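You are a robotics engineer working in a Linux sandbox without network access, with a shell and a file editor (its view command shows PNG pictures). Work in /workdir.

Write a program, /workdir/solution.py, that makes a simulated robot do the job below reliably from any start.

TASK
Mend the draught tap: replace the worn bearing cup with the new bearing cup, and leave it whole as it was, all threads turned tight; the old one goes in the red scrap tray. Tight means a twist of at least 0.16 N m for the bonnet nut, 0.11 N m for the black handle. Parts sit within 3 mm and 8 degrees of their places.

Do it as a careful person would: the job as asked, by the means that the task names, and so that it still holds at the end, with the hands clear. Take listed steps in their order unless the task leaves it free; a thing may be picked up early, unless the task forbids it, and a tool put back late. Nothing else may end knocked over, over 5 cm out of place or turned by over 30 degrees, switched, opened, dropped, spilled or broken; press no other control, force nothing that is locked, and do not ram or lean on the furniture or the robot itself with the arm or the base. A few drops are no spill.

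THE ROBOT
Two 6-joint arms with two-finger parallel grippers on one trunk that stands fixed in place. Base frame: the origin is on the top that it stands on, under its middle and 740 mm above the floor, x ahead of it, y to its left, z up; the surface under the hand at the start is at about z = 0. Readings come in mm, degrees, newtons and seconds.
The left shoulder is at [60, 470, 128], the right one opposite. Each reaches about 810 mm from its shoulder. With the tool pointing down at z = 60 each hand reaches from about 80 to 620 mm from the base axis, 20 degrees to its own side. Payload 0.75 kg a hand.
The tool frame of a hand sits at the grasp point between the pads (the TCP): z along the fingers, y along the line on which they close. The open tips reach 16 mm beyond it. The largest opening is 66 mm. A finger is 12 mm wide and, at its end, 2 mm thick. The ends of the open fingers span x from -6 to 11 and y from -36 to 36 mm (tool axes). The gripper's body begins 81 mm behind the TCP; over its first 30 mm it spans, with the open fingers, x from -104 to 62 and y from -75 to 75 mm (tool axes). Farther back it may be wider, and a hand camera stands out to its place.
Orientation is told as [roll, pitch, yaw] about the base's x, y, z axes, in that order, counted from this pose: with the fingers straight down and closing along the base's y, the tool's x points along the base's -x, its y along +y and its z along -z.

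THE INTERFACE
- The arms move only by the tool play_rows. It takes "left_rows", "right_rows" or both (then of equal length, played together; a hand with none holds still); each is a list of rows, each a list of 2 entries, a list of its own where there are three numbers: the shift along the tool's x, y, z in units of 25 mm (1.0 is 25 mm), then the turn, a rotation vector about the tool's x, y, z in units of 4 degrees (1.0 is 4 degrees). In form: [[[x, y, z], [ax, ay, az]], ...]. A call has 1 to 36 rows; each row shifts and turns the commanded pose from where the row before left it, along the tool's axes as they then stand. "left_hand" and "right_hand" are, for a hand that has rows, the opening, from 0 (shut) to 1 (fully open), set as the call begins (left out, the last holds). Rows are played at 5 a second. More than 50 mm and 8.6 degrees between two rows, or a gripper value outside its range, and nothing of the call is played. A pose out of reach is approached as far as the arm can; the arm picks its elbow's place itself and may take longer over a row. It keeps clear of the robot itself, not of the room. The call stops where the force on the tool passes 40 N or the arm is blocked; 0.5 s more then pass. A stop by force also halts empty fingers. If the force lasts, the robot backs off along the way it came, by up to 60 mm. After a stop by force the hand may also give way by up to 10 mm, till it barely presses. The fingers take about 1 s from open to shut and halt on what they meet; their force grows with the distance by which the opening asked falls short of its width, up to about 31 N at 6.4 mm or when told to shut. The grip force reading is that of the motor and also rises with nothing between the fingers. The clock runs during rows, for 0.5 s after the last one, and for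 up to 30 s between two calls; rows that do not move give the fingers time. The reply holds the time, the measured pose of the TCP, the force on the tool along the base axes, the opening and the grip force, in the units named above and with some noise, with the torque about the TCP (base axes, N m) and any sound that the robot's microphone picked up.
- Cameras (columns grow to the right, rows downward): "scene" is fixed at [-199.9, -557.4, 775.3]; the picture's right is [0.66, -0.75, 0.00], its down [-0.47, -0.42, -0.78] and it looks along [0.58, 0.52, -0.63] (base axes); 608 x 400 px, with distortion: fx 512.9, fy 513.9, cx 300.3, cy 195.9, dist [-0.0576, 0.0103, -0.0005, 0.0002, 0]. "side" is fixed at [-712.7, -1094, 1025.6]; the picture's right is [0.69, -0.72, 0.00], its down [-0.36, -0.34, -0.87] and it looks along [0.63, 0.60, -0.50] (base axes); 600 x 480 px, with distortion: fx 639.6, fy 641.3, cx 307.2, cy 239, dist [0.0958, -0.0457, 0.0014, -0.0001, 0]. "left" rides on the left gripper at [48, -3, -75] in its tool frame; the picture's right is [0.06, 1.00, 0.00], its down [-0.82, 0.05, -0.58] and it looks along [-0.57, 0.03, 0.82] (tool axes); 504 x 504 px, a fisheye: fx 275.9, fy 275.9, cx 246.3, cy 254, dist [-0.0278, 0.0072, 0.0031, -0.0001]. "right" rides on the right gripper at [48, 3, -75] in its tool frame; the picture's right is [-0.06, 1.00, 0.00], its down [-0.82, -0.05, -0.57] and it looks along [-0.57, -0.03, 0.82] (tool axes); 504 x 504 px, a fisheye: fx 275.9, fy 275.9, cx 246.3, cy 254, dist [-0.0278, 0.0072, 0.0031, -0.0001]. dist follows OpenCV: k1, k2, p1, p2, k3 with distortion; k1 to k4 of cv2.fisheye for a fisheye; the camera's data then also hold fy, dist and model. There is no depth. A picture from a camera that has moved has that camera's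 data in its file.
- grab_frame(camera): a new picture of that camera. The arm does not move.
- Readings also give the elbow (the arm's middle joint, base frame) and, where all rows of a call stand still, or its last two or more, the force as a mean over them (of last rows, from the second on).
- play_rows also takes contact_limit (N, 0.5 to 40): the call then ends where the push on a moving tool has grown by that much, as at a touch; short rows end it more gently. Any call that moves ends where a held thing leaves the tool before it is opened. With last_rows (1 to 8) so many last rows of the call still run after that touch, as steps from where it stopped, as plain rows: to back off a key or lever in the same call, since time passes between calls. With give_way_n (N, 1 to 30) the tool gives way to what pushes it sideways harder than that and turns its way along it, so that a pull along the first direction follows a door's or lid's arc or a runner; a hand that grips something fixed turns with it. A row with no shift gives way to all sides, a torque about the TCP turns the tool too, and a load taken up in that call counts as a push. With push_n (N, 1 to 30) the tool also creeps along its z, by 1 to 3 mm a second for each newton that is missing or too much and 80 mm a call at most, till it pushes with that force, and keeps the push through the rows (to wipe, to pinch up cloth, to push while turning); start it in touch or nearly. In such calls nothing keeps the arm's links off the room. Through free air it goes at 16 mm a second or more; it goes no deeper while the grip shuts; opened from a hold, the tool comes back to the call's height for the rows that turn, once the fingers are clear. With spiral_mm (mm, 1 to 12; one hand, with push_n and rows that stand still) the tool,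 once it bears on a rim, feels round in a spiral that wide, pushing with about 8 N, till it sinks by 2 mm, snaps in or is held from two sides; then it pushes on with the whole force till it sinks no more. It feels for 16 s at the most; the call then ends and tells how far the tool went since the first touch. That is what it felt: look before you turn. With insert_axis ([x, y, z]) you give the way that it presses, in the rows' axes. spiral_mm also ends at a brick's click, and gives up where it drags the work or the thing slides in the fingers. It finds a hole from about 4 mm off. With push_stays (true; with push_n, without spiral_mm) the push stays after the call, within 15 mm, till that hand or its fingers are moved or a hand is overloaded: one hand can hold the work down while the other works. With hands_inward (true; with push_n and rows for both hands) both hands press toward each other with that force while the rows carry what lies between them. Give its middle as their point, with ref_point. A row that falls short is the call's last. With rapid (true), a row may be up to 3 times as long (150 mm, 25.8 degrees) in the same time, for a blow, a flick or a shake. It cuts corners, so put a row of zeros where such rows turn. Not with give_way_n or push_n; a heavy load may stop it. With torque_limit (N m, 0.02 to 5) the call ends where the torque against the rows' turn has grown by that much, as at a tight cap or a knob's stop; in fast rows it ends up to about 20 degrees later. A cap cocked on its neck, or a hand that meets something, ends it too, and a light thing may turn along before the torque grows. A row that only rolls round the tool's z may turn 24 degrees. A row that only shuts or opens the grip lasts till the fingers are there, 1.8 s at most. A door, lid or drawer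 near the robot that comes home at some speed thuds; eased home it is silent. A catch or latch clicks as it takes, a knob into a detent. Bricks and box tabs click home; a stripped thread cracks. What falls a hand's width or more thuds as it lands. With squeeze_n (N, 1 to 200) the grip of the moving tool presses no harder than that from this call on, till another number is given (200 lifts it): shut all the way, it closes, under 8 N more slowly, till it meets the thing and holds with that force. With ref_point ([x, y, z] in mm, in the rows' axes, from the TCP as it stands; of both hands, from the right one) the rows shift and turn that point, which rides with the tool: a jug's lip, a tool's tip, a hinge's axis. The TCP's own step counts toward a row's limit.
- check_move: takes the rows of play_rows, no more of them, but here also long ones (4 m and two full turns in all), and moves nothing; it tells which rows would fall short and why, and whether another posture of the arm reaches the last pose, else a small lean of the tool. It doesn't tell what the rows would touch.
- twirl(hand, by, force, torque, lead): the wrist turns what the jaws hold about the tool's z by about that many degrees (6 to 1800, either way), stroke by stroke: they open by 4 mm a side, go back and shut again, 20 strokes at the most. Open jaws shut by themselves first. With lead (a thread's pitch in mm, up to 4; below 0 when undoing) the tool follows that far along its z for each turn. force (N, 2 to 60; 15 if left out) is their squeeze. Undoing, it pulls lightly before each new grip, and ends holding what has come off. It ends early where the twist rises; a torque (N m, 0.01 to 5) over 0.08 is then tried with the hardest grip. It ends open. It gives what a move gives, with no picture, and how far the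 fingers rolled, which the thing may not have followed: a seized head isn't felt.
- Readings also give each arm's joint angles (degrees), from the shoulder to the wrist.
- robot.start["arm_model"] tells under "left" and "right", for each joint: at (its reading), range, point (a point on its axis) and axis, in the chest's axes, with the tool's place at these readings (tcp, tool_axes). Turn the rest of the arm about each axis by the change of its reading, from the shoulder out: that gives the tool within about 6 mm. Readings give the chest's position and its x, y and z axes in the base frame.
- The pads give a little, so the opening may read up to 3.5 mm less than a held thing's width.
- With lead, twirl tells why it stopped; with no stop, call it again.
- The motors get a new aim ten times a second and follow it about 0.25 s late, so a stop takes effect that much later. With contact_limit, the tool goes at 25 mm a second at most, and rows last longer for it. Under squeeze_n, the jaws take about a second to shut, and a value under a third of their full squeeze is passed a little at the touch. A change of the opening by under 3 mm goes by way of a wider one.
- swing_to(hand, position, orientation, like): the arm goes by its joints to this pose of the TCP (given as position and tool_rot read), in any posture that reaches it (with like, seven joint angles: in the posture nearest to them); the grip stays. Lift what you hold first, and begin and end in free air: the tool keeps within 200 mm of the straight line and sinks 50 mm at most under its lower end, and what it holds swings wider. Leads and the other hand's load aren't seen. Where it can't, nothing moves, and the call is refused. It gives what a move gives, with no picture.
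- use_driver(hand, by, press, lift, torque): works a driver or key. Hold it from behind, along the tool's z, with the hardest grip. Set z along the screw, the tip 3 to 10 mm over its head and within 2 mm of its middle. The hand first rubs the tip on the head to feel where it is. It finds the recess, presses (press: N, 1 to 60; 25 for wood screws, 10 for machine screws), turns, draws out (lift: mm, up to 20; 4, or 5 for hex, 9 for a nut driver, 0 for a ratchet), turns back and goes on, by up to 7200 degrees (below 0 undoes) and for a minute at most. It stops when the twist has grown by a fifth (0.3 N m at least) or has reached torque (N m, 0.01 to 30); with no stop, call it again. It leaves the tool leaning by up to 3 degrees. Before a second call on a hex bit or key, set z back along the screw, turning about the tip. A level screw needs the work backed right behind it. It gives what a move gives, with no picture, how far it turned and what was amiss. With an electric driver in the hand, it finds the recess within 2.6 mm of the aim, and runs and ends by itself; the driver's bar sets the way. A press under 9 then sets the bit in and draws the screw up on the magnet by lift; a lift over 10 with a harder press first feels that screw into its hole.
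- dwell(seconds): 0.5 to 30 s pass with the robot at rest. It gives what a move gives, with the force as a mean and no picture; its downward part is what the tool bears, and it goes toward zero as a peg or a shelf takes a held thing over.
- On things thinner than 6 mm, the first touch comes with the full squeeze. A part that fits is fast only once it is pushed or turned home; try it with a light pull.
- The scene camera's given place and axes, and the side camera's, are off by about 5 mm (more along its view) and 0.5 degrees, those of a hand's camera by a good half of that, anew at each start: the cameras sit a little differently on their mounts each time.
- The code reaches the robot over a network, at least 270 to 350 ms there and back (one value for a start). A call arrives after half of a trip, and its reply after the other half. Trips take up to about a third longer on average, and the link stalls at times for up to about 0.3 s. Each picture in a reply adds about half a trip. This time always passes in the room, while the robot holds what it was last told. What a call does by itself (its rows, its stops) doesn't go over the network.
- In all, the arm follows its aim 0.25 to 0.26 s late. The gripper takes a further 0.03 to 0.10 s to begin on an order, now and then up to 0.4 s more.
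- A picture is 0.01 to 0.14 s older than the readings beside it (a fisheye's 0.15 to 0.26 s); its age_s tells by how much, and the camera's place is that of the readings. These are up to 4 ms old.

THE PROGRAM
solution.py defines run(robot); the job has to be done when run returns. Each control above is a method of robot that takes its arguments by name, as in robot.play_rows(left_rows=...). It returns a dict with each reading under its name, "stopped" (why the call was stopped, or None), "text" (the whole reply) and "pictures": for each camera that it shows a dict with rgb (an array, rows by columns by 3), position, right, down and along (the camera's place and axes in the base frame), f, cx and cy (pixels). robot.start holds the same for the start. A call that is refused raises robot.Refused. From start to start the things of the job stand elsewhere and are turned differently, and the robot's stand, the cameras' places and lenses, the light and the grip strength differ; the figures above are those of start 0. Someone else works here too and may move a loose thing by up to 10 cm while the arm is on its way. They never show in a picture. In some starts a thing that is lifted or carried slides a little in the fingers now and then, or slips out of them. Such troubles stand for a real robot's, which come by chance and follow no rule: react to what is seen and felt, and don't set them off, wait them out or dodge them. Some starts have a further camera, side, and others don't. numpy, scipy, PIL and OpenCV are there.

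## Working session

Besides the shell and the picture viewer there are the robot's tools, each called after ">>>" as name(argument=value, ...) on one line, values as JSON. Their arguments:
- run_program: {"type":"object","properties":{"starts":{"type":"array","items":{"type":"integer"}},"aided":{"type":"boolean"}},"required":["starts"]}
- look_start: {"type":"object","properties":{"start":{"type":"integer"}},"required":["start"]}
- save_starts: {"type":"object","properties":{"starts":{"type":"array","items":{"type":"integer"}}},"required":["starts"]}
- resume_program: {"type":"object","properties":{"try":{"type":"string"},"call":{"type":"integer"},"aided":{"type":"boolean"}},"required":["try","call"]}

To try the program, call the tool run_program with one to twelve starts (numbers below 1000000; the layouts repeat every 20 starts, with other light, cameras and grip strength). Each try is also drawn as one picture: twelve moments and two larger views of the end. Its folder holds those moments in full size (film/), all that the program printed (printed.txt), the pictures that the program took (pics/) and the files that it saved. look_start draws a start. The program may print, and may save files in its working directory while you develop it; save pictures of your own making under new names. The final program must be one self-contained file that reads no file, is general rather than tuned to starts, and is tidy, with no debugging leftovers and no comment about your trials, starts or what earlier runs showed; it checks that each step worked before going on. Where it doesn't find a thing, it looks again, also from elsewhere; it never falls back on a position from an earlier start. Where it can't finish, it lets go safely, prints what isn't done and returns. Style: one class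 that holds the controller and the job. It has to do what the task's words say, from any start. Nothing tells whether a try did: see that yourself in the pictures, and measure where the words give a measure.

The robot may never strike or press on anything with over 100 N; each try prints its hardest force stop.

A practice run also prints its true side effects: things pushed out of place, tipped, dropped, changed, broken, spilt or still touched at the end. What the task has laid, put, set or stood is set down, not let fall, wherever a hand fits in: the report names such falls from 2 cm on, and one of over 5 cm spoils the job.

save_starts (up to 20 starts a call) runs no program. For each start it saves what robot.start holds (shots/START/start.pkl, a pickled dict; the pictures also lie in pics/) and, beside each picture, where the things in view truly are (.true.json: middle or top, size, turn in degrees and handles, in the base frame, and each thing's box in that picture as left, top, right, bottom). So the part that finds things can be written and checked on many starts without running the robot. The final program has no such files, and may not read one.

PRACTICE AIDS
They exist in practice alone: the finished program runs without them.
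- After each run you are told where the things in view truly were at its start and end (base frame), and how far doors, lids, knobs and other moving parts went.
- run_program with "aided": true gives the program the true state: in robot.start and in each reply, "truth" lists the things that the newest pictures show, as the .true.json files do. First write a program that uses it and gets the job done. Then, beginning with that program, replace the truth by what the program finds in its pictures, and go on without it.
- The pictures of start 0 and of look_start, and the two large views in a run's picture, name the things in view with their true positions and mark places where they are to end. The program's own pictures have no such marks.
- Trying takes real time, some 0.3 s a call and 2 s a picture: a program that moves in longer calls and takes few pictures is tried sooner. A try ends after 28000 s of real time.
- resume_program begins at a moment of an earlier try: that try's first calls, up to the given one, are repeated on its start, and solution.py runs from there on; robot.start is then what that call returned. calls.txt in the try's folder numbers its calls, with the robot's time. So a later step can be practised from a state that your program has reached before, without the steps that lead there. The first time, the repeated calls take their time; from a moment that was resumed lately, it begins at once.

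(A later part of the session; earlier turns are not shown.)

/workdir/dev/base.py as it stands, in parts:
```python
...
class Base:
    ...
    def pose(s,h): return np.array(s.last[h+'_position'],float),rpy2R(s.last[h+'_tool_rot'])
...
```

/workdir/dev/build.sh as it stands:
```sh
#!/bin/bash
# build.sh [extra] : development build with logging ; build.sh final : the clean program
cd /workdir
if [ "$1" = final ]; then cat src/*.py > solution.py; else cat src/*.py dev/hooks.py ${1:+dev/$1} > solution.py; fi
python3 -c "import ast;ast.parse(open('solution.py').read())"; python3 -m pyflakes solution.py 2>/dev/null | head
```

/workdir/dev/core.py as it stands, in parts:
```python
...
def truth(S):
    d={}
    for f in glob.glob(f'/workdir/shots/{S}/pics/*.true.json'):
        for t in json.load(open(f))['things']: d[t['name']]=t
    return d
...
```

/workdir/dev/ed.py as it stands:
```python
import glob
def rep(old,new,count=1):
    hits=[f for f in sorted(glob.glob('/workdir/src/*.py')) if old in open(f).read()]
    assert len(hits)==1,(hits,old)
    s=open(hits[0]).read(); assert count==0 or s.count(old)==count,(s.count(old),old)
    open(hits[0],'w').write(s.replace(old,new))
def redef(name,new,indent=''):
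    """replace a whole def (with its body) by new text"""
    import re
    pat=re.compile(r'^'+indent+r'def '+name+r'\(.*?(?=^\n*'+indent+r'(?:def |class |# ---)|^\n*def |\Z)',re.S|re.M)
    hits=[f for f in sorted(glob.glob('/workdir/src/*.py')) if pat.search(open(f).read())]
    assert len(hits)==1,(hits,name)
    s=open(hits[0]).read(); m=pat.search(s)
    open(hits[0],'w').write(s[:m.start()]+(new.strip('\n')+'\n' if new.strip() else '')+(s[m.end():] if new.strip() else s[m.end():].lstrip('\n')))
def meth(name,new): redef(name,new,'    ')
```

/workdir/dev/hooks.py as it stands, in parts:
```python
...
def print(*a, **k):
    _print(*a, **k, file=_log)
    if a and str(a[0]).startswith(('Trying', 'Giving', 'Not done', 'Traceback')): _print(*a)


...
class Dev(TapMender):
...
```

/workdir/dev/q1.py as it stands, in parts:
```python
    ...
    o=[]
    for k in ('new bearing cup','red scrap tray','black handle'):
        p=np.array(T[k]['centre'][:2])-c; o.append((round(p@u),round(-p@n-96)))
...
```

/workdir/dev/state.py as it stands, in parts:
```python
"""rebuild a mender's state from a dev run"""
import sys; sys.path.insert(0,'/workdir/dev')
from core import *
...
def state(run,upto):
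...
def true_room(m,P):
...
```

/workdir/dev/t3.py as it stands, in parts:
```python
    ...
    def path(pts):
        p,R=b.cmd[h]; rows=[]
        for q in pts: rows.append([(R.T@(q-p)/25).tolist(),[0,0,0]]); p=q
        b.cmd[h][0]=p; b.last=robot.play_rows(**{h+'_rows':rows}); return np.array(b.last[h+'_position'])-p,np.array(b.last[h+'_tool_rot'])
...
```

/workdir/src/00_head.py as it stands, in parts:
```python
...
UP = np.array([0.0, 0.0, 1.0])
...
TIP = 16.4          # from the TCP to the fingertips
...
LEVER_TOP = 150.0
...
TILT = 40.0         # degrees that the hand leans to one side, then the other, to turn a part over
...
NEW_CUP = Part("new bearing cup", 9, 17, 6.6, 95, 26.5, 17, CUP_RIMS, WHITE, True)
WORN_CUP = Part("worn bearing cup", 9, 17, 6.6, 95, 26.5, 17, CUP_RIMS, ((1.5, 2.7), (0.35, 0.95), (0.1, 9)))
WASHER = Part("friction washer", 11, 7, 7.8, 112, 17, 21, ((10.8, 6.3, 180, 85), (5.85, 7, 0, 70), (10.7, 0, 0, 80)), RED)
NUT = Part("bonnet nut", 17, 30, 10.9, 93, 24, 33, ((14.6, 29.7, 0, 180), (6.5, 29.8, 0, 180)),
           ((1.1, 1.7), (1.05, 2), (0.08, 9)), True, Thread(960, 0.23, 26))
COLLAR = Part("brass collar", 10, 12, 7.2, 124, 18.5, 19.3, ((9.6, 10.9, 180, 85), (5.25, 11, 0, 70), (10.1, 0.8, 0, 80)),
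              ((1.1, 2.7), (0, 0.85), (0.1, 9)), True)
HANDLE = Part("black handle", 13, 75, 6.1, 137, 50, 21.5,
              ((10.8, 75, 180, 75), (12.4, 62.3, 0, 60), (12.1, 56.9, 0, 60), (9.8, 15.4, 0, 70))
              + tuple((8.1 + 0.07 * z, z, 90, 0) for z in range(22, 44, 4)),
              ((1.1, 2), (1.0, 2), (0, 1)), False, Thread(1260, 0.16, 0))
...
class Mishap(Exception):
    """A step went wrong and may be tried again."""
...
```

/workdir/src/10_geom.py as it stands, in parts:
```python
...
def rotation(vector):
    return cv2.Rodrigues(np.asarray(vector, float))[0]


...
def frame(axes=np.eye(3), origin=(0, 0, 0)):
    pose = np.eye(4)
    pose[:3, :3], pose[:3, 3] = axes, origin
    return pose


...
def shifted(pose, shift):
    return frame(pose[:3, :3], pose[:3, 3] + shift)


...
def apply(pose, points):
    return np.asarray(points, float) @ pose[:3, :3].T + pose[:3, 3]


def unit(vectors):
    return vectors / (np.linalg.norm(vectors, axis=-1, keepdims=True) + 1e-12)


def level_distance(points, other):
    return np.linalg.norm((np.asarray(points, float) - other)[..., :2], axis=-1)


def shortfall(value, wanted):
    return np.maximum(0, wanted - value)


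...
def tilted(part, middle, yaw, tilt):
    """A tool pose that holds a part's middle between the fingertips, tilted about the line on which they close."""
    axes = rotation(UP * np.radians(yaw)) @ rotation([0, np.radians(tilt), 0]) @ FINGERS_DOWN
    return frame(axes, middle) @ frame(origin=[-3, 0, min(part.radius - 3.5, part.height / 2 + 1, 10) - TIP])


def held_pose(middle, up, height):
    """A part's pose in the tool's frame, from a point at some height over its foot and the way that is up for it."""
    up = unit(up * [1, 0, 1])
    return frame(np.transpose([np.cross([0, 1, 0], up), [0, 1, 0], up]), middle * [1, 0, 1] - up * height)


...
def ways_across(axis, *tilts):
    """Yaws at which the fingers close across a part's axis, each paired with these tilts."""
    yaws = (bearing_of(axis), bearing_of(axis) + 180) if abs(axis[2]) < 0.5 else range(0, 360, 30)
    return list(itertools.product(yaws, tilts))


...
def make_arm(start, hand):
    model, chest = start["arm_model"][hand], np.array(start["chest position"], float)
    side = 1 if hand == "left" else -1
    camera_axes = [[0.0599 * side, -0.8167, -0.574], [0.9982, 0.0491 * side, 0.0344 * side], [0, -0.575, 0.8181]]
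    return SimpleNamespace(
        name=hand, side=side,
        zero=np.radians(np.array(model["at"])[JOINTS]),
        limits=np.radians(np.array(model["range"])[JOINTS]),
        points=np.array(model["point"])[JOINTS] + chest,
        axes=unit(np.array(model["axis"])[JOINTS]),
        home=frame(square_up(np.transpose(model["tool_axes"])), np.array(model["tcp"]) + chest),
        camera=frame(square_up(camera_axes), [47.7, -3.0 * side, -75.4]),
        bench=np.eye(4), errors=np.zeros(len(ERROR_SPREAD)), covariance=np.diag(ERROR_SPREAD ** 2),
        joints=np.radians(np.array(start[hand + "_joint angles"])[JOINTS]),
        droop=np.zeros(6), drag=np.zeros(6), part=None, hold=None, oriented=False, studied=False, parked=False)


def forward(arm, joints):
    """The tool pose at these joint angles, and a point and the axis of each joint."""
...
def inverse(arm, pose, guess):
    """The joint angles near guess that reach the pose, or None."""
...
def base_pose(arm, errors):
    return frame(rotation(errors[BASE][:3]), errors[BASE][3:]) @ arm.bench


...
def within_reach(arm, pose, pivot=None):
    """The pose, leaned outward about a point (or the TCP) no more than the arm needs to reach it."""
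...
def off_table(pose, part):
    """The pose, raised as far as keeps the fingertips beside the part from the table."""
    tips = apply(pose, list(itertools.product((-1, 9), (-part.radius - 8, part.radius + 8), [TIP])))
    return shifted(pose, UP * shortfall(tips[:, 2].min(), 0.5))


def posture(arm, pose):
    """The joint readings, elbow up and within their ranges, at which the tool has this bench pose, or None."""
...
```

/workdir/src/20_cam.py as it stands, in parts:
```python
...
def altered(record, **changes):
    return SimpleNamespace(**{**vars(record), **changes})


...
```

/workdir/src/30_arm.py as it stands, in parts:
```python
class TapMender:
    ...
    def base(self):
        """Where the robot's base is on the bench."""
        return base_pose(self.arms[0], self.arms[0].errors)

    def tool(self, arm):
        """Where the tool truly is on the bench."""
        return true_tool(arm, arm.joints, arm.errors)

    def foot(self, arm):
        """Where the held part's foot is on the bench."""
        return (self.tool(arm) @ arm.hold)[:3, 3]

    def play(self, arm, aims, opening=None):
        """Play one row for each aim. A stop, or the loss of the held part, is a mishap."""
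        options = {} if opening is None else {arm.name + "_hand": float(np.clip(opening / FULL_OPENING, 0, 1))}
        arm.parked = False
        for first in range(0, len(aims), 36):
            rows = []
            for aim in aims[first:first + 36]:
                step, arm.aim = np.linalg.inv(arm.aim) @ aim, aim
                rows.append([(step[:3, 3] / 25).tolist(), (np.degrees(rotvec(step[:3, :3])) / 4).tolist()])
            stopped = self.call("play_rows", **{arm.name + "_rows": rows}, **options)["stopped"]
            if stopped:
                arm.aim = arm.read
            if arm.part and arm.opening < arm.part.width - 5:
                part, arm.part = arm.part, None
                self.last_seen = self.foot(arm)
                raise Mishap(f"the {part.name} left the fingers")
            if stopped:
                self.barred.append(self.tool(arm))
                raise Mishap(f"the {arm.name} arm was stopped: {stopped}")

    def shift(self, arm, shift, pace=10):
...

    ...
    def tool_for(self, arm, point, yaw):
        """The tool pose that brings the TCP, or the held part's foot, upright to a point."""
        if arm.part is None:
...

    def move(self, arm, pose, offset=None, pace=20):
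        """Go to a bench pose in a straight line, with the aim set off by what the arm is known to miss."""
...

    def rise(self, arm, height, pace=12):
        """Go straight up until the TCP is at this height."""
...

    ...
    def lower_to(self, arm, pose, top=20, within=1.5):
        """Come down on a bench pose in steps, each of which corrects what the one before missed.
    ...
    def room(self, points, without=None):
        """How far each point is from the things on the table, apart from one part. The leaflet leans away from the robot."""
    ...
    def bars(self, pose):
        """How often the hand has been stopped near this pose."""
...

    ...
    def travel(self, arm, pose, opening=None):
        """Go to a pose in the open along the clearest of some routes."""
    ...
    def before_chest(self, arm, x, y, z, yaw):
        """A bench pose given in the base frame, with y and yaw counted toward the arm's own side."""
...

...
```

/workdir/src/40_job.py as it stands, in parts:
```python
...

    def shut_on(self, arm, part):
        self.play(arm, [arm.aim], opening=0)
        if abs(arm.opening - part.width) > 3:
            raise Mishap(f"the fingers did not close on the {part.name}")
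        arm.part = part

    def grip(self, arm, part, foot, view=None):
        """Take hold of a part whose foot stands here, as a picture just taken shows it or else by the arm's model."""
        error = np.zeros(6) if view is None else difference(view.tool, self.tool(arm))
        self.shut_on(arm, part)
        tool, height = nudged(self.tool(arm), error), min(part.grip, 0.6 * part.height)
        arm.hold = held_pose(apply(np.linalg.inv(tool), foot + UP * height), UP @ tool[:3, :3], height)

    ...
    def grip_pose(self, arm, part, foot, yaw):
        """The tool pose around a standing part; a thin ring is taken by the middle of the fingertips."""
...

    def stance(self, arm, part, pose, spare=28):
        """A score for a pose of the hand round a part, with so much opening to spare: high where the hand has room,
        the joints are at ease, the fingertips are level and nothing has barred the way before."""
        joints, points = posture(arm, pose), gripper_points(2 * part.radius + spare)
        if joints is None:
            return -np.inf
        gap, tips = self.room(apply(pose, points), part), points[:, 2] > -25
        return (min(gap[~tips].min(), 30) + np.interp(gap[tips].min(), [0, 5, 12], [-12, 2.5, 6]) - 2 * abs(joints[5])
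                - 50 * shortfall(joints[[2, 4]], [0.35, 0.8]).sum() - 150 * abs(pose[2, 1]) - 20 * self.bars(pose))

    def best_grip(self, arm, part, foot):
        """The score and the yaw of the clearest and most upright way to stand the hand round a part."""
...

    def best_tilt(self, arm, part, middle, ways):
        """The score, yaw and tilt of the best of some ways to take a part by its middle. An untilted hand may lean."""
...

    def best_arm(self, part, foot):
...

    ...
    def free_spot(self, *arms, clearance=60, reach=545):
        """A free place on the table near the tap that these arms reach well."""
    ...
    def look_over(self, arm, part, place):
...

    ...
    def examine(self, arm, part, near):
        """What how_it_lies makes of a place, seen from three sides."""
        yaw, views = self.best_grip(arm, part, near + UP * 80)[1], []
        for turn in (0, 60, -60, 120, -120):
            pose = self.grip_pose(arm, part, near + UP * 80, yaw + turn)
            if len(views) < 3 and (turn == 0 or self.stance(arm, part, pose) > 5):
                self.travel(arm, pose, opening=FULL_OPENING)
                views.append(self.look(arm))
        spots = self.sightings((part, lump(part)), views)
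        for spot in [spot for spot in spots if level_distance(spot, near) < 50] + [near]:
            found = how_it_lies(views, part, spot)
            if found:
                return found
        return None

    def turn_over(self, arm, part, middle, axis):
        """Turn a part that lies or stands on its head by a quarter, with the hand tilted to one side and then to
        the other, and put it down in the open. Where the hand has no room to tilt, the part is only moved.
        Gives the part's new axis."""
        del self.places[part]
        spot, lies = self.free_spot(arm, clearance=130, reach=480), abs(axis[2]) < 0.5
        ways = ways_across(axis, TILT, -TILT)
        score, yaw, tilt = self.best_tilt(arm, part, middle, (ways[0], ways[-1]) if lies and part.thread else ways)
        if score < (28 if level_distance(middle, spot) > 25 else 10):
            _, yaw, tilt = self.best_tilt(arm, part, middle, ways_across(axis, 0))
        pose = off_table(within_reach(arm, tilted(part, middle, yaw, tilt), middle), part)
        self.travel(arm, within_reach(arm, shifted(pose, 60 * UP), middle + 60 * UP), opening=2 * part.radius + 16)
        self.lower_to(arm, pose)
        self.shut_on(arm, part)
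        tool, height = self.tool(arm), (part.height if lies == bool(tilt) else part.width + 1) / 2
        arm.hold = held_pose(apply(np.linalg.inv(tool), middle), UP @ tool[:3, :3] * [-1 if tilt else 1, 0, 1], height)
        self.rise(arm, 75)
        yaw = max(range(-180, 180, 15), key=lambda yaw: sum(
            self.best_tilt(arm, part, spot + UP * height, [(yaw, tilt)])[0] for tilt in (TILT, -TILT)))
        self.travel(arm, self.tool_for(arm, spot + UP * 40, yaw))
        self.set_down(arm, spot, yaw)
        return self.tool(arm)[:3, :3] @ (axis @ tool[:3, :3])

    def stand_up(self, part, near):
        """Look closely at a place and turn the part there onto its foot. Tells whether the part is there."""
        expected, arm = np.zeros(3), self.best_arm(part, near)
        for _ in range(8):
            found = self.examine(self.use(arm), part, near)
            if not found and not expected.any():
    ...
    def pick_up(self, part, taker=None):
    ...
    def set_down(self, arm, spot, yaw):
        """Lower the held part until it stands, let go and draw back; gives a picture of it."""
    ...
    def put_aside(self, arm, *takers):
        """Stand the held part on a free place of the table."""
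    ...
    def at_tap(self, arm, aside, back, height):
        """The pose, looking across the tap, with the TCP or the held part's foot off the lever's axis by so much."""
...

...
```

View /workdir/runs/040_start157/film.png

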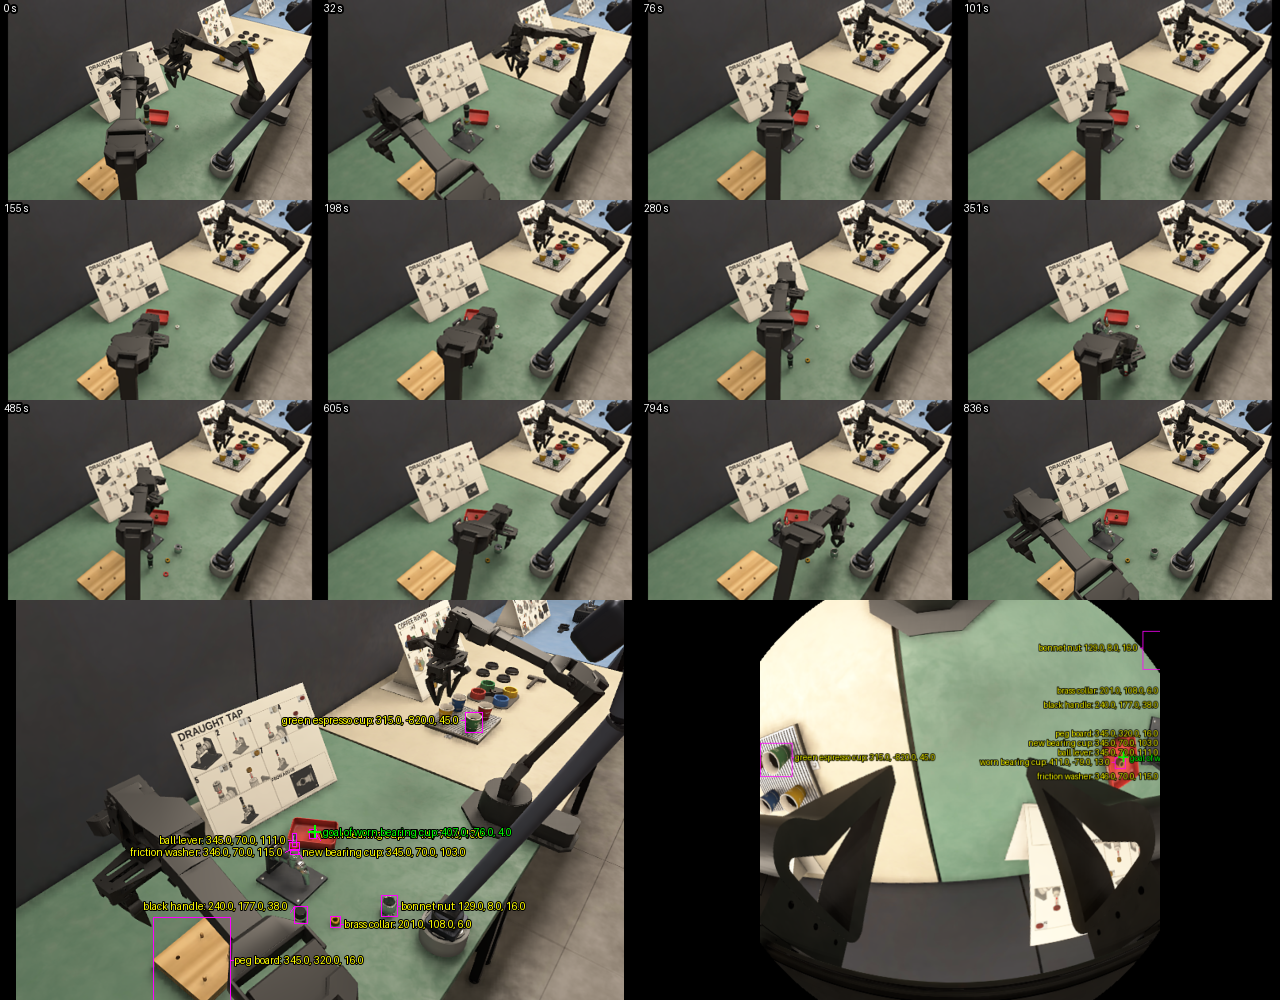

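```bash
cd /workdir/dev; cat > e12.py <<'E'
from ed import *
rep('''                - 50 * shortfall(joints[[2, 4]], [0.35, 0.8]).sum() - 150 * abs(pose[2, 1]) - 20 * self.bars(pose))''',
'''                - 50 * strain - 150 * abs(pose[2, 1]) - 20 * self.bars(pose))''')
rep('''        gap, tips = self.room(apply(pose, points), part), points[:, 2] > -25
''','''        gap, tips = self.room(apply(pose, points), part), points[:, 2] > -25
        strain = shortfall(np.r_[joints[[2, 4]], arm.limits[4, 1] - joints[4]], [0.35, 0.8, 0.35]).sum()
''')
E
PYTHONPATH=. python3 e12.py
cat > k1.py <<'E'
"""kinematic sweep of the recovery: k1.py seed n runs..."""
import sys,copy,traceback; sys.path.insert(0,'/workdir/dev')
from state import *
np.set_printoptions(precision=0)
HANDPTS={}
def body(op):
    k=int(op//6*6+3)
    if k not in HANDPTS:
        pts=[[x,y,z] for x in (-25,0,25) for y in np.linspace(-75,75,16) for z in (-81,-105)]
        pts+=[[x,y,z] for x in np.linspace(-104,-40,7) for y in np.linspace(-22,22,5) for z in (-95,-130)]
        pts+=[[x,y,-67] for x in (42,52,62) for y in (-10,0,10)]
        pts+=[[35*np.cos(a),35*np.sin(a),z] for a in np.arange(0,6.2,.52) for z in (-130,-160,-190,-220)]
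        for s in np.linspace(0,1,12):
            for u in (0,.5,1):
                for side in (-1,1):
                    for o in (0,1): pts.append([(9+22*s)*u+(-1-19*s)*(1-u),side*(k/2+o*(3+39*s**1.5)),TIP-97*s])
        HANDPTS[k]=np.array(pts)
    return HANDPTS[k]
def box(P,lo,hi):
    d=np.maximum(np.array(lo)-P,P-np.array(hi)); return np.where((d>0).any(1),np.linalg.norm(np.maximum(d,0),axis=1),d.max(1)).min()
def local(m,name,P):
    t=m.truth[name]; return (P-np.r_[np.array(t['centre'][:2])-m.origin,0])@rotation(UP*np.radians(t['yaw'])),np.array(t['size'])
def gaps(m,P,part=None):
    leaf,back,lever=true_room(m,P); g=dict(leaf=leaf if P[:,2].min()<270 else 99,back=back,lever=lever)
    low=P[P[:,2]<265]
    g['leaf']=true_room(m,low)[0] if len(low) else 99
    g['body']=np.maximum(np.hypot(np.maximum(np.abs(P[:,0]-5)-45,0),P[:,1])-16,P[:,2]-95).min()
    g['trunk']=np.maximum(level_distance(P,m.base()[:3,3])-45,P[:,2]-90).min()
    for n in ('red scrap tray','peg board'):
        if n in m.truth:
            L,s=local(m,n,P); g[n[-5:]]=box(L,[-s[0]/2,-s[1]/2,-50],[s[0]/2,s[1]/2,s[2] if 'tray' in n else 20])
    g['table']=P[:,2].min()+1.5
    for p,f in m.fixed.items(): g[p.name]=np.maximum(level_distance(P,f)-p.radius,P[:,2]-p.height).min()
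    return g
class Sim(TapMender):
    def play(self,arm,aims,opening=None):
        arm.parked=False
        if opening is not None:
            if opening==0:
                arm.opening=self.p.width; self.held=np.linalg.inv(self.tool(arm))@self.P; self.holder=arm
            else:
                arm.opening=min(opening,66)
                if self.held is not None and self.holder is arm:
                    P=self.tool(arm)@self.held; self.held=None; a=P[:3,2]
                    lim=np.degrees(np.arctan2((10 if self.p is HANDLE else self.p.radius),self.p.height/2))
                    ang=np.degrees(np.arccos(min(1,abs(a[2])))); self.notes.append('rel%.0f'%ang)
                    self.put(P[:3,3],UP*np.sign(a[2]) if ang<lim else unit(a*[1,1,0]))
        who=[f.name for f in traceback.extract_stack() if f.filename=='job']
        for aim in aims:
            j=inverse(arm,aim,arm.joints)
            if j is None: self.bad.setdefault('noIK '+'/'.join(who[-3:]),0); continue
            over=np.maximum(arm.limits[:,0]-j,j-arm.limits[:,1])
            if over.max()>0: k='limit%d '%over.argmax()+'/'.join(who[-3:]); self.bad[k]=max(self.bad.get(k,0),round(np.degrees(over.max())))
            arm.joints=j; arm.aim=arm.read=aim
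            P=apply(self.tool(arm),body(arm.opening))
            pts=apply(base_pose(arm,arm.errors),forward(arm,j)[1]); P=np.vstack([P,np.linspace(pts[2],pts[4],12)-28*UP])
            for k,g in gaps(self,P).items():
                if g<0: k=k+' '+'/'.join(who[-2:]); self.bad[k]=min(self.bad.get(k,0),round(g))
    def put(self,at,axis):
        stands=abs(axis[2])>.5; x=unit(np.cross(axis,[.3,.2,.9] if not stands else [1,0,0]))
        self.P=frame(np.transpose([x,np.cross(axis,x),axis]),at*[1,1,0]+UP*(self.p.height if stands else self.p.width+1)/2)
    def settle_at(self,arm,pose,within=0,tries=0): self.move(arm,pose)
    def feel_down(self,arm,height): self.shift(arm,-UP*(self.foot(arm)[2]-height))
    def look(self,arm): return SimpleNamespace(tool=self.tool(arm))
    def check_hold(self,arm): arm.hold=arm.hold
    def sightings(self,*a): return []
    def find_part(self,view,part,near): return self.P[:3,3]*[1,1,0] if abs(self.P[2,2])>.5 else None
def how_it_lies(views,part,near):
    a=M.P[:3,2]
    return M.P[:3,3].copy(),(a if part.thread else UP if abs(a[2])>.5 else a*np.sign(a[1]))
rng=np.random.default_rng(int(sys.argv[1])); N=int(sys.argv[2]); tot=nb=0
only=os.environ.get('ONLY')
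for run in sys.argv[3:]:
    m0=state(run,165); m0.stack={NEW_CUP}; m0.overviews=[]; m0.__class__=Sim
    k=0
    while k<N:
        part=[HANDLE,NUT,COLLAR,WASHER,NEW_CUP][rng.integers(5)]
        src=m0.places.get(part,np.zeros(3))*rng.uniform(0.3,1)
        at=src+np.r_[rng.normal(0,1,2)*rng.choice([50,130]),0]
        m0.fixed={p:f for p,f in m0.places.items() if p is not part}
        b=apply(np.linalg.inv(m0.base()),at)
        if not(40<b[0]<640 and abs(b[1])<380) or (-55-part.radius<at[0]<76+part.radius and abs(at[1])<55+part.radius): continue
        u=rng.random(); ang=rng.uniform(0,6.3)
        axis=UP if part is WASHER or u<.3 else -UP if part is NUT and u<.55 else np.r_[np.cos(ang),np.sin(ang),0]
        g=gaps(m0,at+np.outer([-.4,0,.4],axis*[1,1,0]*part.height)+5*UP); g.pop('table')
        if min(g.values())<part.radius+2: continue
        k+=1
        if only and f'{run}#{k}' not in only.split(): continue
        M=m=copy.copy(m0); m.arms=[altered(a,studied=True) for a in m0.arms]; m.work=m.arms[m0.arms.index(m0.work)] if False else [a for a in m.arms if a.name==m0.work.name][0]
        m.places=dict(m.fixed); m.barred=[]; m.p=part; m.held=None; m.put(at,axis); m.bad={}; m.notes=[]
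        for a in m.arms:
            a.joints=posture(a,m.at_tap(a,0,25,175) if a is m.work else m.before_chest(a,280,440,300,0)); a.aim=a.read=forward(a,a.joints)[0]; a.parked=a is not m.work; a.opening=66; a.force=np.zeros(3)
        try:
            m.look_over(m.best_arm(part,src),part,src)
            assert m.stand_up(part,at)
            taker=m.pick_up(part); m.put_aside(taker,m.work)
            m.pick_up(part,m.work); m.travel(m.work,m.at_tap(m.work,70,0,LEVER_TOP+22))
        except (Mishap,Unfinished) as e: m.bad[str(e)+' '+'/'.join(f.name for f in traceback.extract_tb(e.__traceback__)[1:])]=0
        tot+=1
        if m.bad: nb+=1; print(f'{run}#{k}',part.name,at[:2],'base',b[:2],'stand' if axis[2]>.5 else 'head' if axis[2]<-.5 else 'lie%.0f'%np.degrees(ang),*m.notes,m.bad,flush=True)
print('bad',nb,'of',tot)
E
export OMP_NUM_THREADS=1; time python3 k1.py 0 12 040_start157 040_start149
```

```text
Traceback (most recent call last):
  File "/workdir/dev/k1.py", line 95, in <module>
    assert m.stand_up(part,at)
           ~~~~~~~~~~^^^^^^^^^
  File "job", line 451, in stand_up
  File "job", line 419, in examine
  File "/workdir/src/25_parts.py", line 170, in how_it_lies
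    grains, fits = [grain(view) for view in views], []
                    ~~~~~^^^^^^
  File "/workdir/src/25_parts.py", line 150, in grain
    down, right = (ndimage.gaussian_filter(np.sqrt(view.colour), (0.7, 0.7, 0), order) for order in np.eye(3, dtype=int)[:2])
    ^^^^^^^^^^^
  File "/workdir/src/25_parts.py", line 150, in <genexpr>
    down, right = (ndimage.gaussian_filter(np.sqrt(view.colour), (0.7, 0.7, 0), order) for order in np.eye(3, dtype=int)[:2])
                                                   ^^^^^^^^^^^
AttributeError: 'types.SimpleNamespace' object has no attribute 'colour'

real	0m5.340s
user	0m4.386s
sys	0m0.168s
```

```bash
cd /workdir/dev; sed -i 's/^rng=np.random.default_rng(int(sys.argv\[1\]))/TapMender.examine.__globals__["how_it_lies"]=how_it_lies\n&/' k1.py; export OMP_NUM_THREADS=1; time (python3 k1.py 0 25 040_start157 040_start149 > o1.txt 2>&1 & python3 k1.py 1 25 040_start143 039_start151 > o2.txt 2>&1; wait); cat o1.txt o2.txt | cut -c1-420
```

```text
040_start157#2 brass collar [-89.  32.] base [255. 102.] lie138 rel90 rel10 rel0 {'table set_down/shift': -1, 'table set_down/let_go': -1}
040_start157#3 brass collar [-202.   66.] base [141. 135.] lie140 rel90 rel10 rel0 {'table set_down/shift': -1, 'table set_down/let_go': -1}
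040_start157#6 friction washer [-93. 189.] base [249. 259.] stand rel0 {'board lower_to/move': -11, 'board grip/shut_on': -1}
040_start157#7 brass collar [-68. 103.] base [275. 173.] lie54 rel90 rel10 rel0 {'black handle lower_to/move': -8, 'black handle turn_over/shut_on': -10, 'black handle rise/move': -7, 'table set_down/shift': -1, 'table set_down/let_go': -1}
040_start157#10 black handle [-37.  75.] base [307. 145.] lie345 rel90 rel10 rel0 {'body lower_to/move': -4}
040_start157#11 brass collar [-172. -110.] base [173. -40.] lie336 rel90 rel10 rel0 {'table set_down/shift': -1, 'table set_down/let_go': -1}
040_start157#17 brass collar [-140.   29.] base [204.  99.] lie21 rel90 rel10 rel0 {'table set_down/shift': -1, 'table set_down/let_go': -1}
040_start157#18 brass collar [-207.   48.] base [137. 118.] lie111 rel90 rel10 rel0 {'table set_down/shift': -1, 'table set_down/let_go': -1}
040_start157#23 new bearing cup [-83. -32.] base [261.  38.] stand rel0 {'body grip/shut_on': -1}
040_start157#24 brass collar [103.   9.] base [447.  81.] lie59 rel90 rel10 rel0 {'back examine/travel': -3, 'body examine/travel': -1, 'back lower_to/move': -3, 'back turn_over/shut_on': -3, 'body turn_over/shut_on': 0, 'back rise/move': -3, 'body rise/move': 0, 'table set_down/shift': -1, 'table set_down/let_go': -1}
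040_start149#1 bonnet nut [-74.  60.] base [176.  29.] head rel0 rel80 rel10 rel0 {'body lower_to/move': -2, 'body turn_over/shut_on': -2}
040_start149#2 friction washer [-159.   26.] base [91. -5.] stand rel0 {'trunk lower_to/move': -6, 'trunk grip/shut_on': -6}
040_start149#3 new bearing cup [  70. -256.] base [ 320. -287.] lie81 rel90 rel10 rel0 {' tray lower_to/move': -7}
040_start149#4 brass collar [ -21. -140.] base [ 229. -170.] lie0 rel10 rel0 {'table set_down/shift': -1, 'table set_down/let_go': -1}
040_start149#5 brass collar [ -94. -288.] base [ 156. -319.] lie253 rel90 rel10 rel0 {'table set_down/shift': -1, 'table set_down/let_go': -1}
040_start149#8 friction washer [-82.   7.] base [168. -24.] stand rel0 {'body examine/travel': -12, 'body lower_to/move': -3}
040_start149#9 brass collar [ -15. -100.] base [ 235. -131.] lie27 rel90 rel10 rel0 {'table set_down/shift': -1, 'table set_down/let_go': -1}
040_start149#10 friction washer [12. 73.] base [262.  42.] stand rel0 {'lever lower_to/move': -4, 'lever grip/shut_on': -4, 'lever rise/move': -4}
040_start149#16 brass collar [ 152. -194.] base [ 402. -225.] lie228 rel90 rel10 rel0 {'table set_down/shift': -1, 'table set_down/let_go': -1}
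040_start149#24 brass collar [  90. -124.] base [ 340. -154.] lie204 rel90 rel10 rel0 {'table set_down/shift': -1, 'table set_down/let_go': -1}
040_start149#25 brass collar [-43.  89.] base [207.  58.] lie340 rel10 rel0 {'table set_down/shift': -1, 'table set_down/let_go': -1}
bad 21 of 50
040_start143#1 brass collar [-62. -71.] base [ 284. -100.] lie153 rel90 rel10 rel0 {'black handle lower_to/move': -1, 'table set_down/shift': -1, 'table set_down/let_go': -1}
040_start143#2 new bearing cup [-120. -157.] base [ 226. -187.] lie164 rel90 rel10 rel0 {'black handle lower_to/move': -7, 'black handle turn_over/shut_on': -1}
040_start143#3 new bearing cup [ -60. -130.] base [ 286. -159.] lie101 rel90 rel10 rel0 {'black handle turn_over/travel': -2, 'black handle lower_to/move': -8, 'black handle turn_over/shut_on': -12, 'black handle rise/move': -8}
040_start143#4 brass collar [-243.    7.] base [102. -24.] lie100 rel90 rel10 rel0 {'table set_down/shift': -1, 'table set_down/let_go': -1}
040_start143#8 new bearing cup [ -63. -119.] base [ 283. -149.] lie260 rel90 rel10 rel0 {'black handle turn_over/travel': -7, 'black handle lower_to/move': -10, 'black handle turn_over/shut_on': -10, 'black handle rise/move': -9}
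040_start143#9 brass collar [-115.   82.] base [230.  52.] lie348 rel10 rel0 {'table set_down/shift': -1, 'table set_down/let_go': -1}
040_start143#11 brass collar [-295.   82.] base [49. 52.] lie89 rel90 rel10 rel0 {'trunk lower_to/move': -14, 'trunk turn_over/shut_on': -13, 'trunk rise/move': -9, 'table set_down/shift': -1, 'table set_down/let_go': -1}
040_start143#16 brass collar [-82.  36.] base [263.   6.] lie280 rel90 rel10 rel0 {'table set_down/shift': -1, 'table set_down/let_go': -1}
040_start143#20 brass collar [-107.  146.] base [237. 116.] lie112 rel90 rel90 rel10 rel0 {'table set_down/shift': -1, 'table set_down/let_go': -1}
040_start143#23 brass collar [ 62. -99.] base [ 408. -127.] lie228 rel90 rel10 rel0 {'leaf lower_to/move': -4, 'leaf turn_over/shut_on': -4, 'table set_down/shift': -1, 'table set_down/let_go': -1}
040_start143#24 brass collar [-113.  147.] base [231. 117.] lie172 rel90 rel10 rel0 {'table set_down/shift': -1, 'table set_down/let_go': -1}
039_start151#5 friction washer [ 91. -30.] base [428. -16.] stand rel1 {'back grip/shut_on': -2, 'back rise/move': 0}
039_start151#8 brass collar [-276.  -76.] base [ 61. -60.] lie122 rel90 rel10 rel0 {'trunk lower_to/move': -3, 'trunk turn_over/shut_on': -3, 'table set_down/shift': -1, 'table set_down/let_go': -1}
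039_start151#12 brass collar [-24. 117.] base [314. 132.] lie342 rel90 rel10 rel0 {'table set_down/shift': -1, 'table set_down/let_go': -1}
039_start151#19 brass collar [ 61. -81.] base [398. -67.] lie240 rel90 rel10 rel0 {'table set_down/shift': -1, 'table set_down/let_go': -1}
039_start151#23 brass collar [-79.  -0.] base [258.  15.] lie101 rel90 rel10 rel0 {'body examine/travel': -13, 'body turn_over/travel': -5, 'body lower_to/move': -9, 'body turn_over/shut_on': -7, 'body rise/move': -7, 'table set_down/shift': -1, 'table set_down/let_go': -1}
039_start151#25 black handle [-73.  26.] base [265.  41.] lie48 rel90 rel10 rel0 {'body turn_over/travel': -5, 'lever lower_to/move': -1, 'body lower_to/move': -13, 'lever turn_over/shut_on': -1, 'body turn_over/shut_on': -10, 'lever rise/move': -1, 'body rise/move': -9}
bad 17 of 50
real	4m34.015s
user	8m49.130s
sys	0m0.529s
```

```bash
cd /workdir; python3 - <<'E'
import glob,re
n=0
for f in sorted(glob.glob('runs/0[2-4]*/log.txt')):
    L=open(f).read().splitlines(); n+=1
    for i,l in enumerate(L):
        if l.startswith('Trying again') and 'left the fingers' in l:
            inj=any('DROPPING' in x for x in L[max(0,i-4):i])
            s=next((x for x in L[i:i+25] if 'sightings' in x),'')
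            t=s.split('true')[-1] if s else 'no search'
            print(f[5:17],'inj' if inj else 'NAT',l[18:-18],re.sub(r'\s+|array','',t),'FAIL' if any(x.startswith('Giving') for x in L) else '')
print(n)
E
```

```text
020_start0/l NAT worn bearing cup nosearch 
021_start5/l NAT bonnet nut nosearch 
022_start1/l NAT bonnet nut nosearch 
022_start11/ NAT bonnet nut nosearch 
022_start11/ NAT black handle nosearch 
023_start12/ NAT brass collar nosearch 
024_start13/ NAT brass collar nosearch FAIL
026_start20/ NAT bonnet nut nosearch 
026_start30/ NAT bonnet nut nosearch 
026_start38/ NAT black handle nosearch 
028_start41/ inj black handle (([-116.,145.,12.]),88) FAIL
028_start42/ inj black handle (([-143.,207.,12.]),88) 
028_start42/ inj bonnet nut (([-27.,88.,16.]),0) 
028_start42/ inj brass collar (([-90.,2.,6.]),0) 
028_start43/ inj black handle (([-163.,-166.,12.]),88) 
028_start43/ inj bonnet nut (([-108.,10.,16.]),0) 
028_start43/ inj black handle (([-143.,-52.,12.]),88) 
028_start44/ inj bonnet nut (([-88.,-245.,16.]),0) 
028_start44/ NAT bonnet nut (([-144.,-36.,16.]),0) 
028_start44/ inj bonnet nut (([-179.,106.,17.]),90) 
028_start44/ inj brass collar (([-119.,22.,6.]),0) 
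028_start47/ inj friction washer (([86.,74.,4.]),0) 
028_start47/ inj new bearing cup (([-98.,101.,9.]),90) 
028_start47/ inj brass collar (([-129.,25.,6.]),0) 
029_start51/ NAT brass collar (([-131.,164.,11.]),90) 
029_start52/ NAT new bearing cup (([3.,-93.,9.]),0) 
029_start56/ NAT bonnet nut (([-126.,178.,16.]),180) 
030_start64/ NAT bonnet nut (([-202.,175.,16.]),0) 
031_start79/ NAT brass collar (([-144.,38.,6.]),0) 
032_start84/ NAT brass collar nosearch 
036_start209 NAT brass collar (([311.,69.,11.]),90) FAIL
039_start140 inj brass collar (([291.,29.,6.]),180) 
039_start140 inj bonnet nut (([0.,0.,109.]),0) 
039_start141 inj black handle (([330.,141.,38.]),0) 
039_start141 inj friction washer (([313.,120.,4.]),0) 
039_start141 NAT new bearing cup (([-71.,-109.,9.]),0) 
039_start143 inj black handle (([206.,30.,12.]),88) FAIL
039_start143 inj friction washer (([279.,90.,4.]),180) FAIL
039_start147 inj black handle (([251.,102.,38.]),0) 
039_start147 inj brass collar (([245.,34.,6.]),0) 
039_start149 inj black handle (([313.,46.,12.]),88) 
039_start149 inj bonnet nut (([325.,124.,16.]),0) 
039_start151 inj brass collar (([244.,98.,6.]),0) 
039_start151 inj bonnet nut (([297.,112.,16.]),180) 
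039_start153 inj brass collar (([246.,134.,6.]),0) 
039_start153 inj bonnet nut (([252.,111.,17.]),90) 
040_start142 inj friction washer (([262.,91.,4.]),0) 
040_start143 inj brass collar (([290.,100.,6.]),180) 
040_start143 inj friction washer (([278.,111.,4.]),180) 
040_start147 inj brass collar (([285.,26.,6.]),180) 
040_start147 inj friction washer (([236.,10.,4.]),0) 
040_start149 inj brass collar (([344.,79.,6.]),0) 
040_start149 inj friction washer (([328.,155.,4.]),180) 
040_start157 NAT bonnet nut (([-216.,-62.,16.]),180) FAIL
121
```

```bash
cd /workdir/dev; cat > e13.py <<'E'
from ed import *
meth('turn_over','''
    def turn_over(self, arm, part, middle, axis):
        """Turn a part that lies or stands on its head by a quarter, with the hand tilted to one side and then to
        the other, and put it down in the open. Where the hand has no room for that, the part is only moved,
        if need be by its ends. Gives the part's new axis."""
        del self.places[part]
        spot, lies = self.free_spot(arm, clearance=130, reach=480), abs(axis[2]) < 0.5
        ways, width = ways_across(axis, TILT, -TILT), part.width
        score, yaw, tilt = self.best_tilt(arm, part, middle, (ways[0], ways[-1]) if lies and part.thread else ways)
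        turns = bool(score > (28 if level_distance(middle, spot) > 25 else 10))
        if not turns:
            score, yaw, tilt = self.best_tilt(arm, part, middle, ways_across(axis, 0, 25, -25))
            endwise = self.best_tilt(arm, part, middle, ways_across(np.cross(axis, UP), 0, 25, -25))
            if lies and part is not HANDLE and endwise[0] > score + 12:
                (_, yaw, tilt), width = endwise, part.height - 1
        pose = off_table(within_reach(arm, tilted(part, middle, yaw, tilt), middle), part)
        self.travel(arm, within_reach(arm, shifted(pose, 60 * UP), middle + 60 * UP), opening=2 * part.radius + 16)
        self.lower_to(arm, pose)
        self.shut_on(arm, part, width)
        tool, height = self.tool(arm), (part.height if lies == turns else part.width + 1) / 2
        arm.hold = held_pose(apply(np.linalg.inv(tool), middle), UP @ tool[:3, :3] * [-1 if turns else 1, 0, 1], height)
        self.rise(arm, 75)
        yaw = max(range(-180, 180, 15), key=lambda yaw: sum(
            self.best_tilt(arm, part, spot + UP * height, [(yaw, tilt)])[0] for tilt in (TILT, -TILT)))
        self.travel(arm, self.tool_for(arm, spot + UP * 40, yaw))
        self.set_down(arm, spot, yaw)
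        return self.tool(arm)[:3, :3] @ (axis @ tool[:3, :3])
''')
rep('''    def shut_on(self, arm, part):
        self.play(arm, [arm.aim], opening=0)
        if abs(arm.opening - part.width) > 3:
            raise Mishap(f"the fingers did not close on the {part.name}")
        arm.part = part
''','''    def shut_on(self, arm, part, width):
        self.play(arm, [arm.aim], opening=0)
        if abs(arm.opening - width) > 3:
            raise Mishap(f"the fingers did not close on the {part.name}")
        arm.part, arm.width = part, width
''')
rep('''        self.shut_on(arm, part)
''','''        self.shut_on(arm, part, part.width)
''')
rep('arm.opening < arm.part.width - 5','arm.opening < arm.width - 5')
rep('part=None, hold=None, oriented','part=None, hold=None, width=0.0, oriented')
E
PYTHONPATH=. python3 e13.py; cd ..; awk 'length>130' src/*.py
cat > dev/z1.py <<'E'


_Dev_play = Dev.play
def _play(self, arm, aims, opening=None):
    key = (arm.part and arm.part.name, self.steps[0][0].__name__ if self.steps else '')
    if not hasattr(self, 'drops'):
        self.rng = np.random.default_rng(int(abs(self.robot.start['left_position'][0] * self.robot.start['right_position'][2]) * 100) + int(self.robot.start['pictures']['left']['rgb'].sum()))
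        choices = [(p.name, 'strip') for p in (HANDLE, COLLAR, NUT, WASHER)] + [(WORN_CUP.name, 'scrap')] + [(p.name, 'refit') for p in (NEW_CUP, WASHER, NUT, COLLAR, HANDLE)]
        self.drops = [choices[k] for k in self.rng.choice(10, 4, replace=False)]
        print('DROPS', self.drops)
    if key in self.drops and self.stackname[-1] == 'travel' and 'turn_over' not in self.stackname and len(aims) > 4:
        self.drops.remove(key)
        k = int(self.rng.integers(1, len(aims)))
        _Dev_play(self, arm, aims[:k], opening)
        part, arm.part = arm.part, None
        print('DROPPING', key, 'at', self.foot(arm))
        _Dev_play(self, arm, aims[k:k + 2], part.width + 10)
        arm.part = part
        return _Dev_play(self, arm, [arm.aim], 0)
    return _Dev_play(self, arm, aims, opening)
Dev.play = _play
E
sed -i 's/arm.opening=self.p.width; self.held/arm.opening=self.p.height-1 if abs(self.tool(arm)[:3,1]@self.P[:3,2])>.7 else self.p.width; self.notes+=["end"]*int(arm.opening!=self.p.width); self.held/; s/g\[.table.\]=P\[:,2\].min()+1.5/g["table"]=P[:,2].min()+3.5/' dev/k1.py
export OMP_NUM_THREADS=1; cd dev; time (ONLY="040_start157#7 040_start157#10 040_start157#24 040_start149#1 040_start149#3 040_start149#5" python3 k1.py 0 25 040_start157 040_start149 > o1.txt 2>&1 & ONLY="040_start143#1 040_start143#2 040_start143#3 040_start143#8 040_start143#11 040_start143#23 039_start151#8 039_start151#23 039_start151#25" python3 k1.py 1 25 040_start143 039_start151 > o2.txt 2>&1; wait); cat o1.txt o2.txt | cut -c1-420; cd ..; dev/build.sh z1.py
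```

```text
040_start157#24 brass collar [103.   9.] base [447.  81.] lie59 rel90 rel10 rel0 {'back examine/travel': -3, 'body examine/travel': -1}
040_start149#3 new bearing cup [  70. -256.] base [ 320. -287.] lie81 rel90 rel10 rel0 {' tray lower_to/move': -7}
bad 2 of 6
040_start143#11 brass collar [-295.   82.] base [49. 52.] lie89 end rel90 rel10 rel0 {'trunk turn_over/travel': -1}
039_start151#8 brass collar [-276.  -76.] base [ 61. -60.] lie122 rel90 rel10 rel0 {'trunk lower_to/move': -3, 'trunk turn_over/shut_on': -3}
039_start151#23 brass collar [-79.  -0.] base [258.  15.] lie101 end rel90 rel10 rel0 {'body examine/travel': -13, 'lever lower_to/move': -2, 'lever turn_over/shut_on': -2, 'lever rise/move': -2}
039_start151#25 black handle [-73.  26.] base [265.  41.] lie48 rel90 rel10 rel0 {'body turn_over/travel': -3, 'body lower_to/move': -11, 'body turn_over/shut_on': -6, 'body rise/move': -6}
bad 4 of 9
real	1m6.377s
user	1m51.958s
sys	0m0.488s
```

```bash
cd /workdir/dev; cat > e14.py <<'E'
from ed import *
rep('''        yaw, views = self.best_grip(arm, part, near + UP * 80)[1], []
        for turn in (0, 60, -60, 120, -120):
            pose = self.grip_pose(arm, part, near + UP * 80, yaw + turn)
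''','''        over = near + UP * (80 + 18 * (level_distance(near, 0) < 115))
        yaw, views = self.best_grip(arm, part, over)[1], []
        for turn in (0, 60, -60, 120, -120):
            pose = self.grip_pose(arm, part, over, yaw + turn)
''')
E
PYTHONPATH=. python3 e14.py; cd ..; dev/build.sh z1.py
```

```text
(no output)
```

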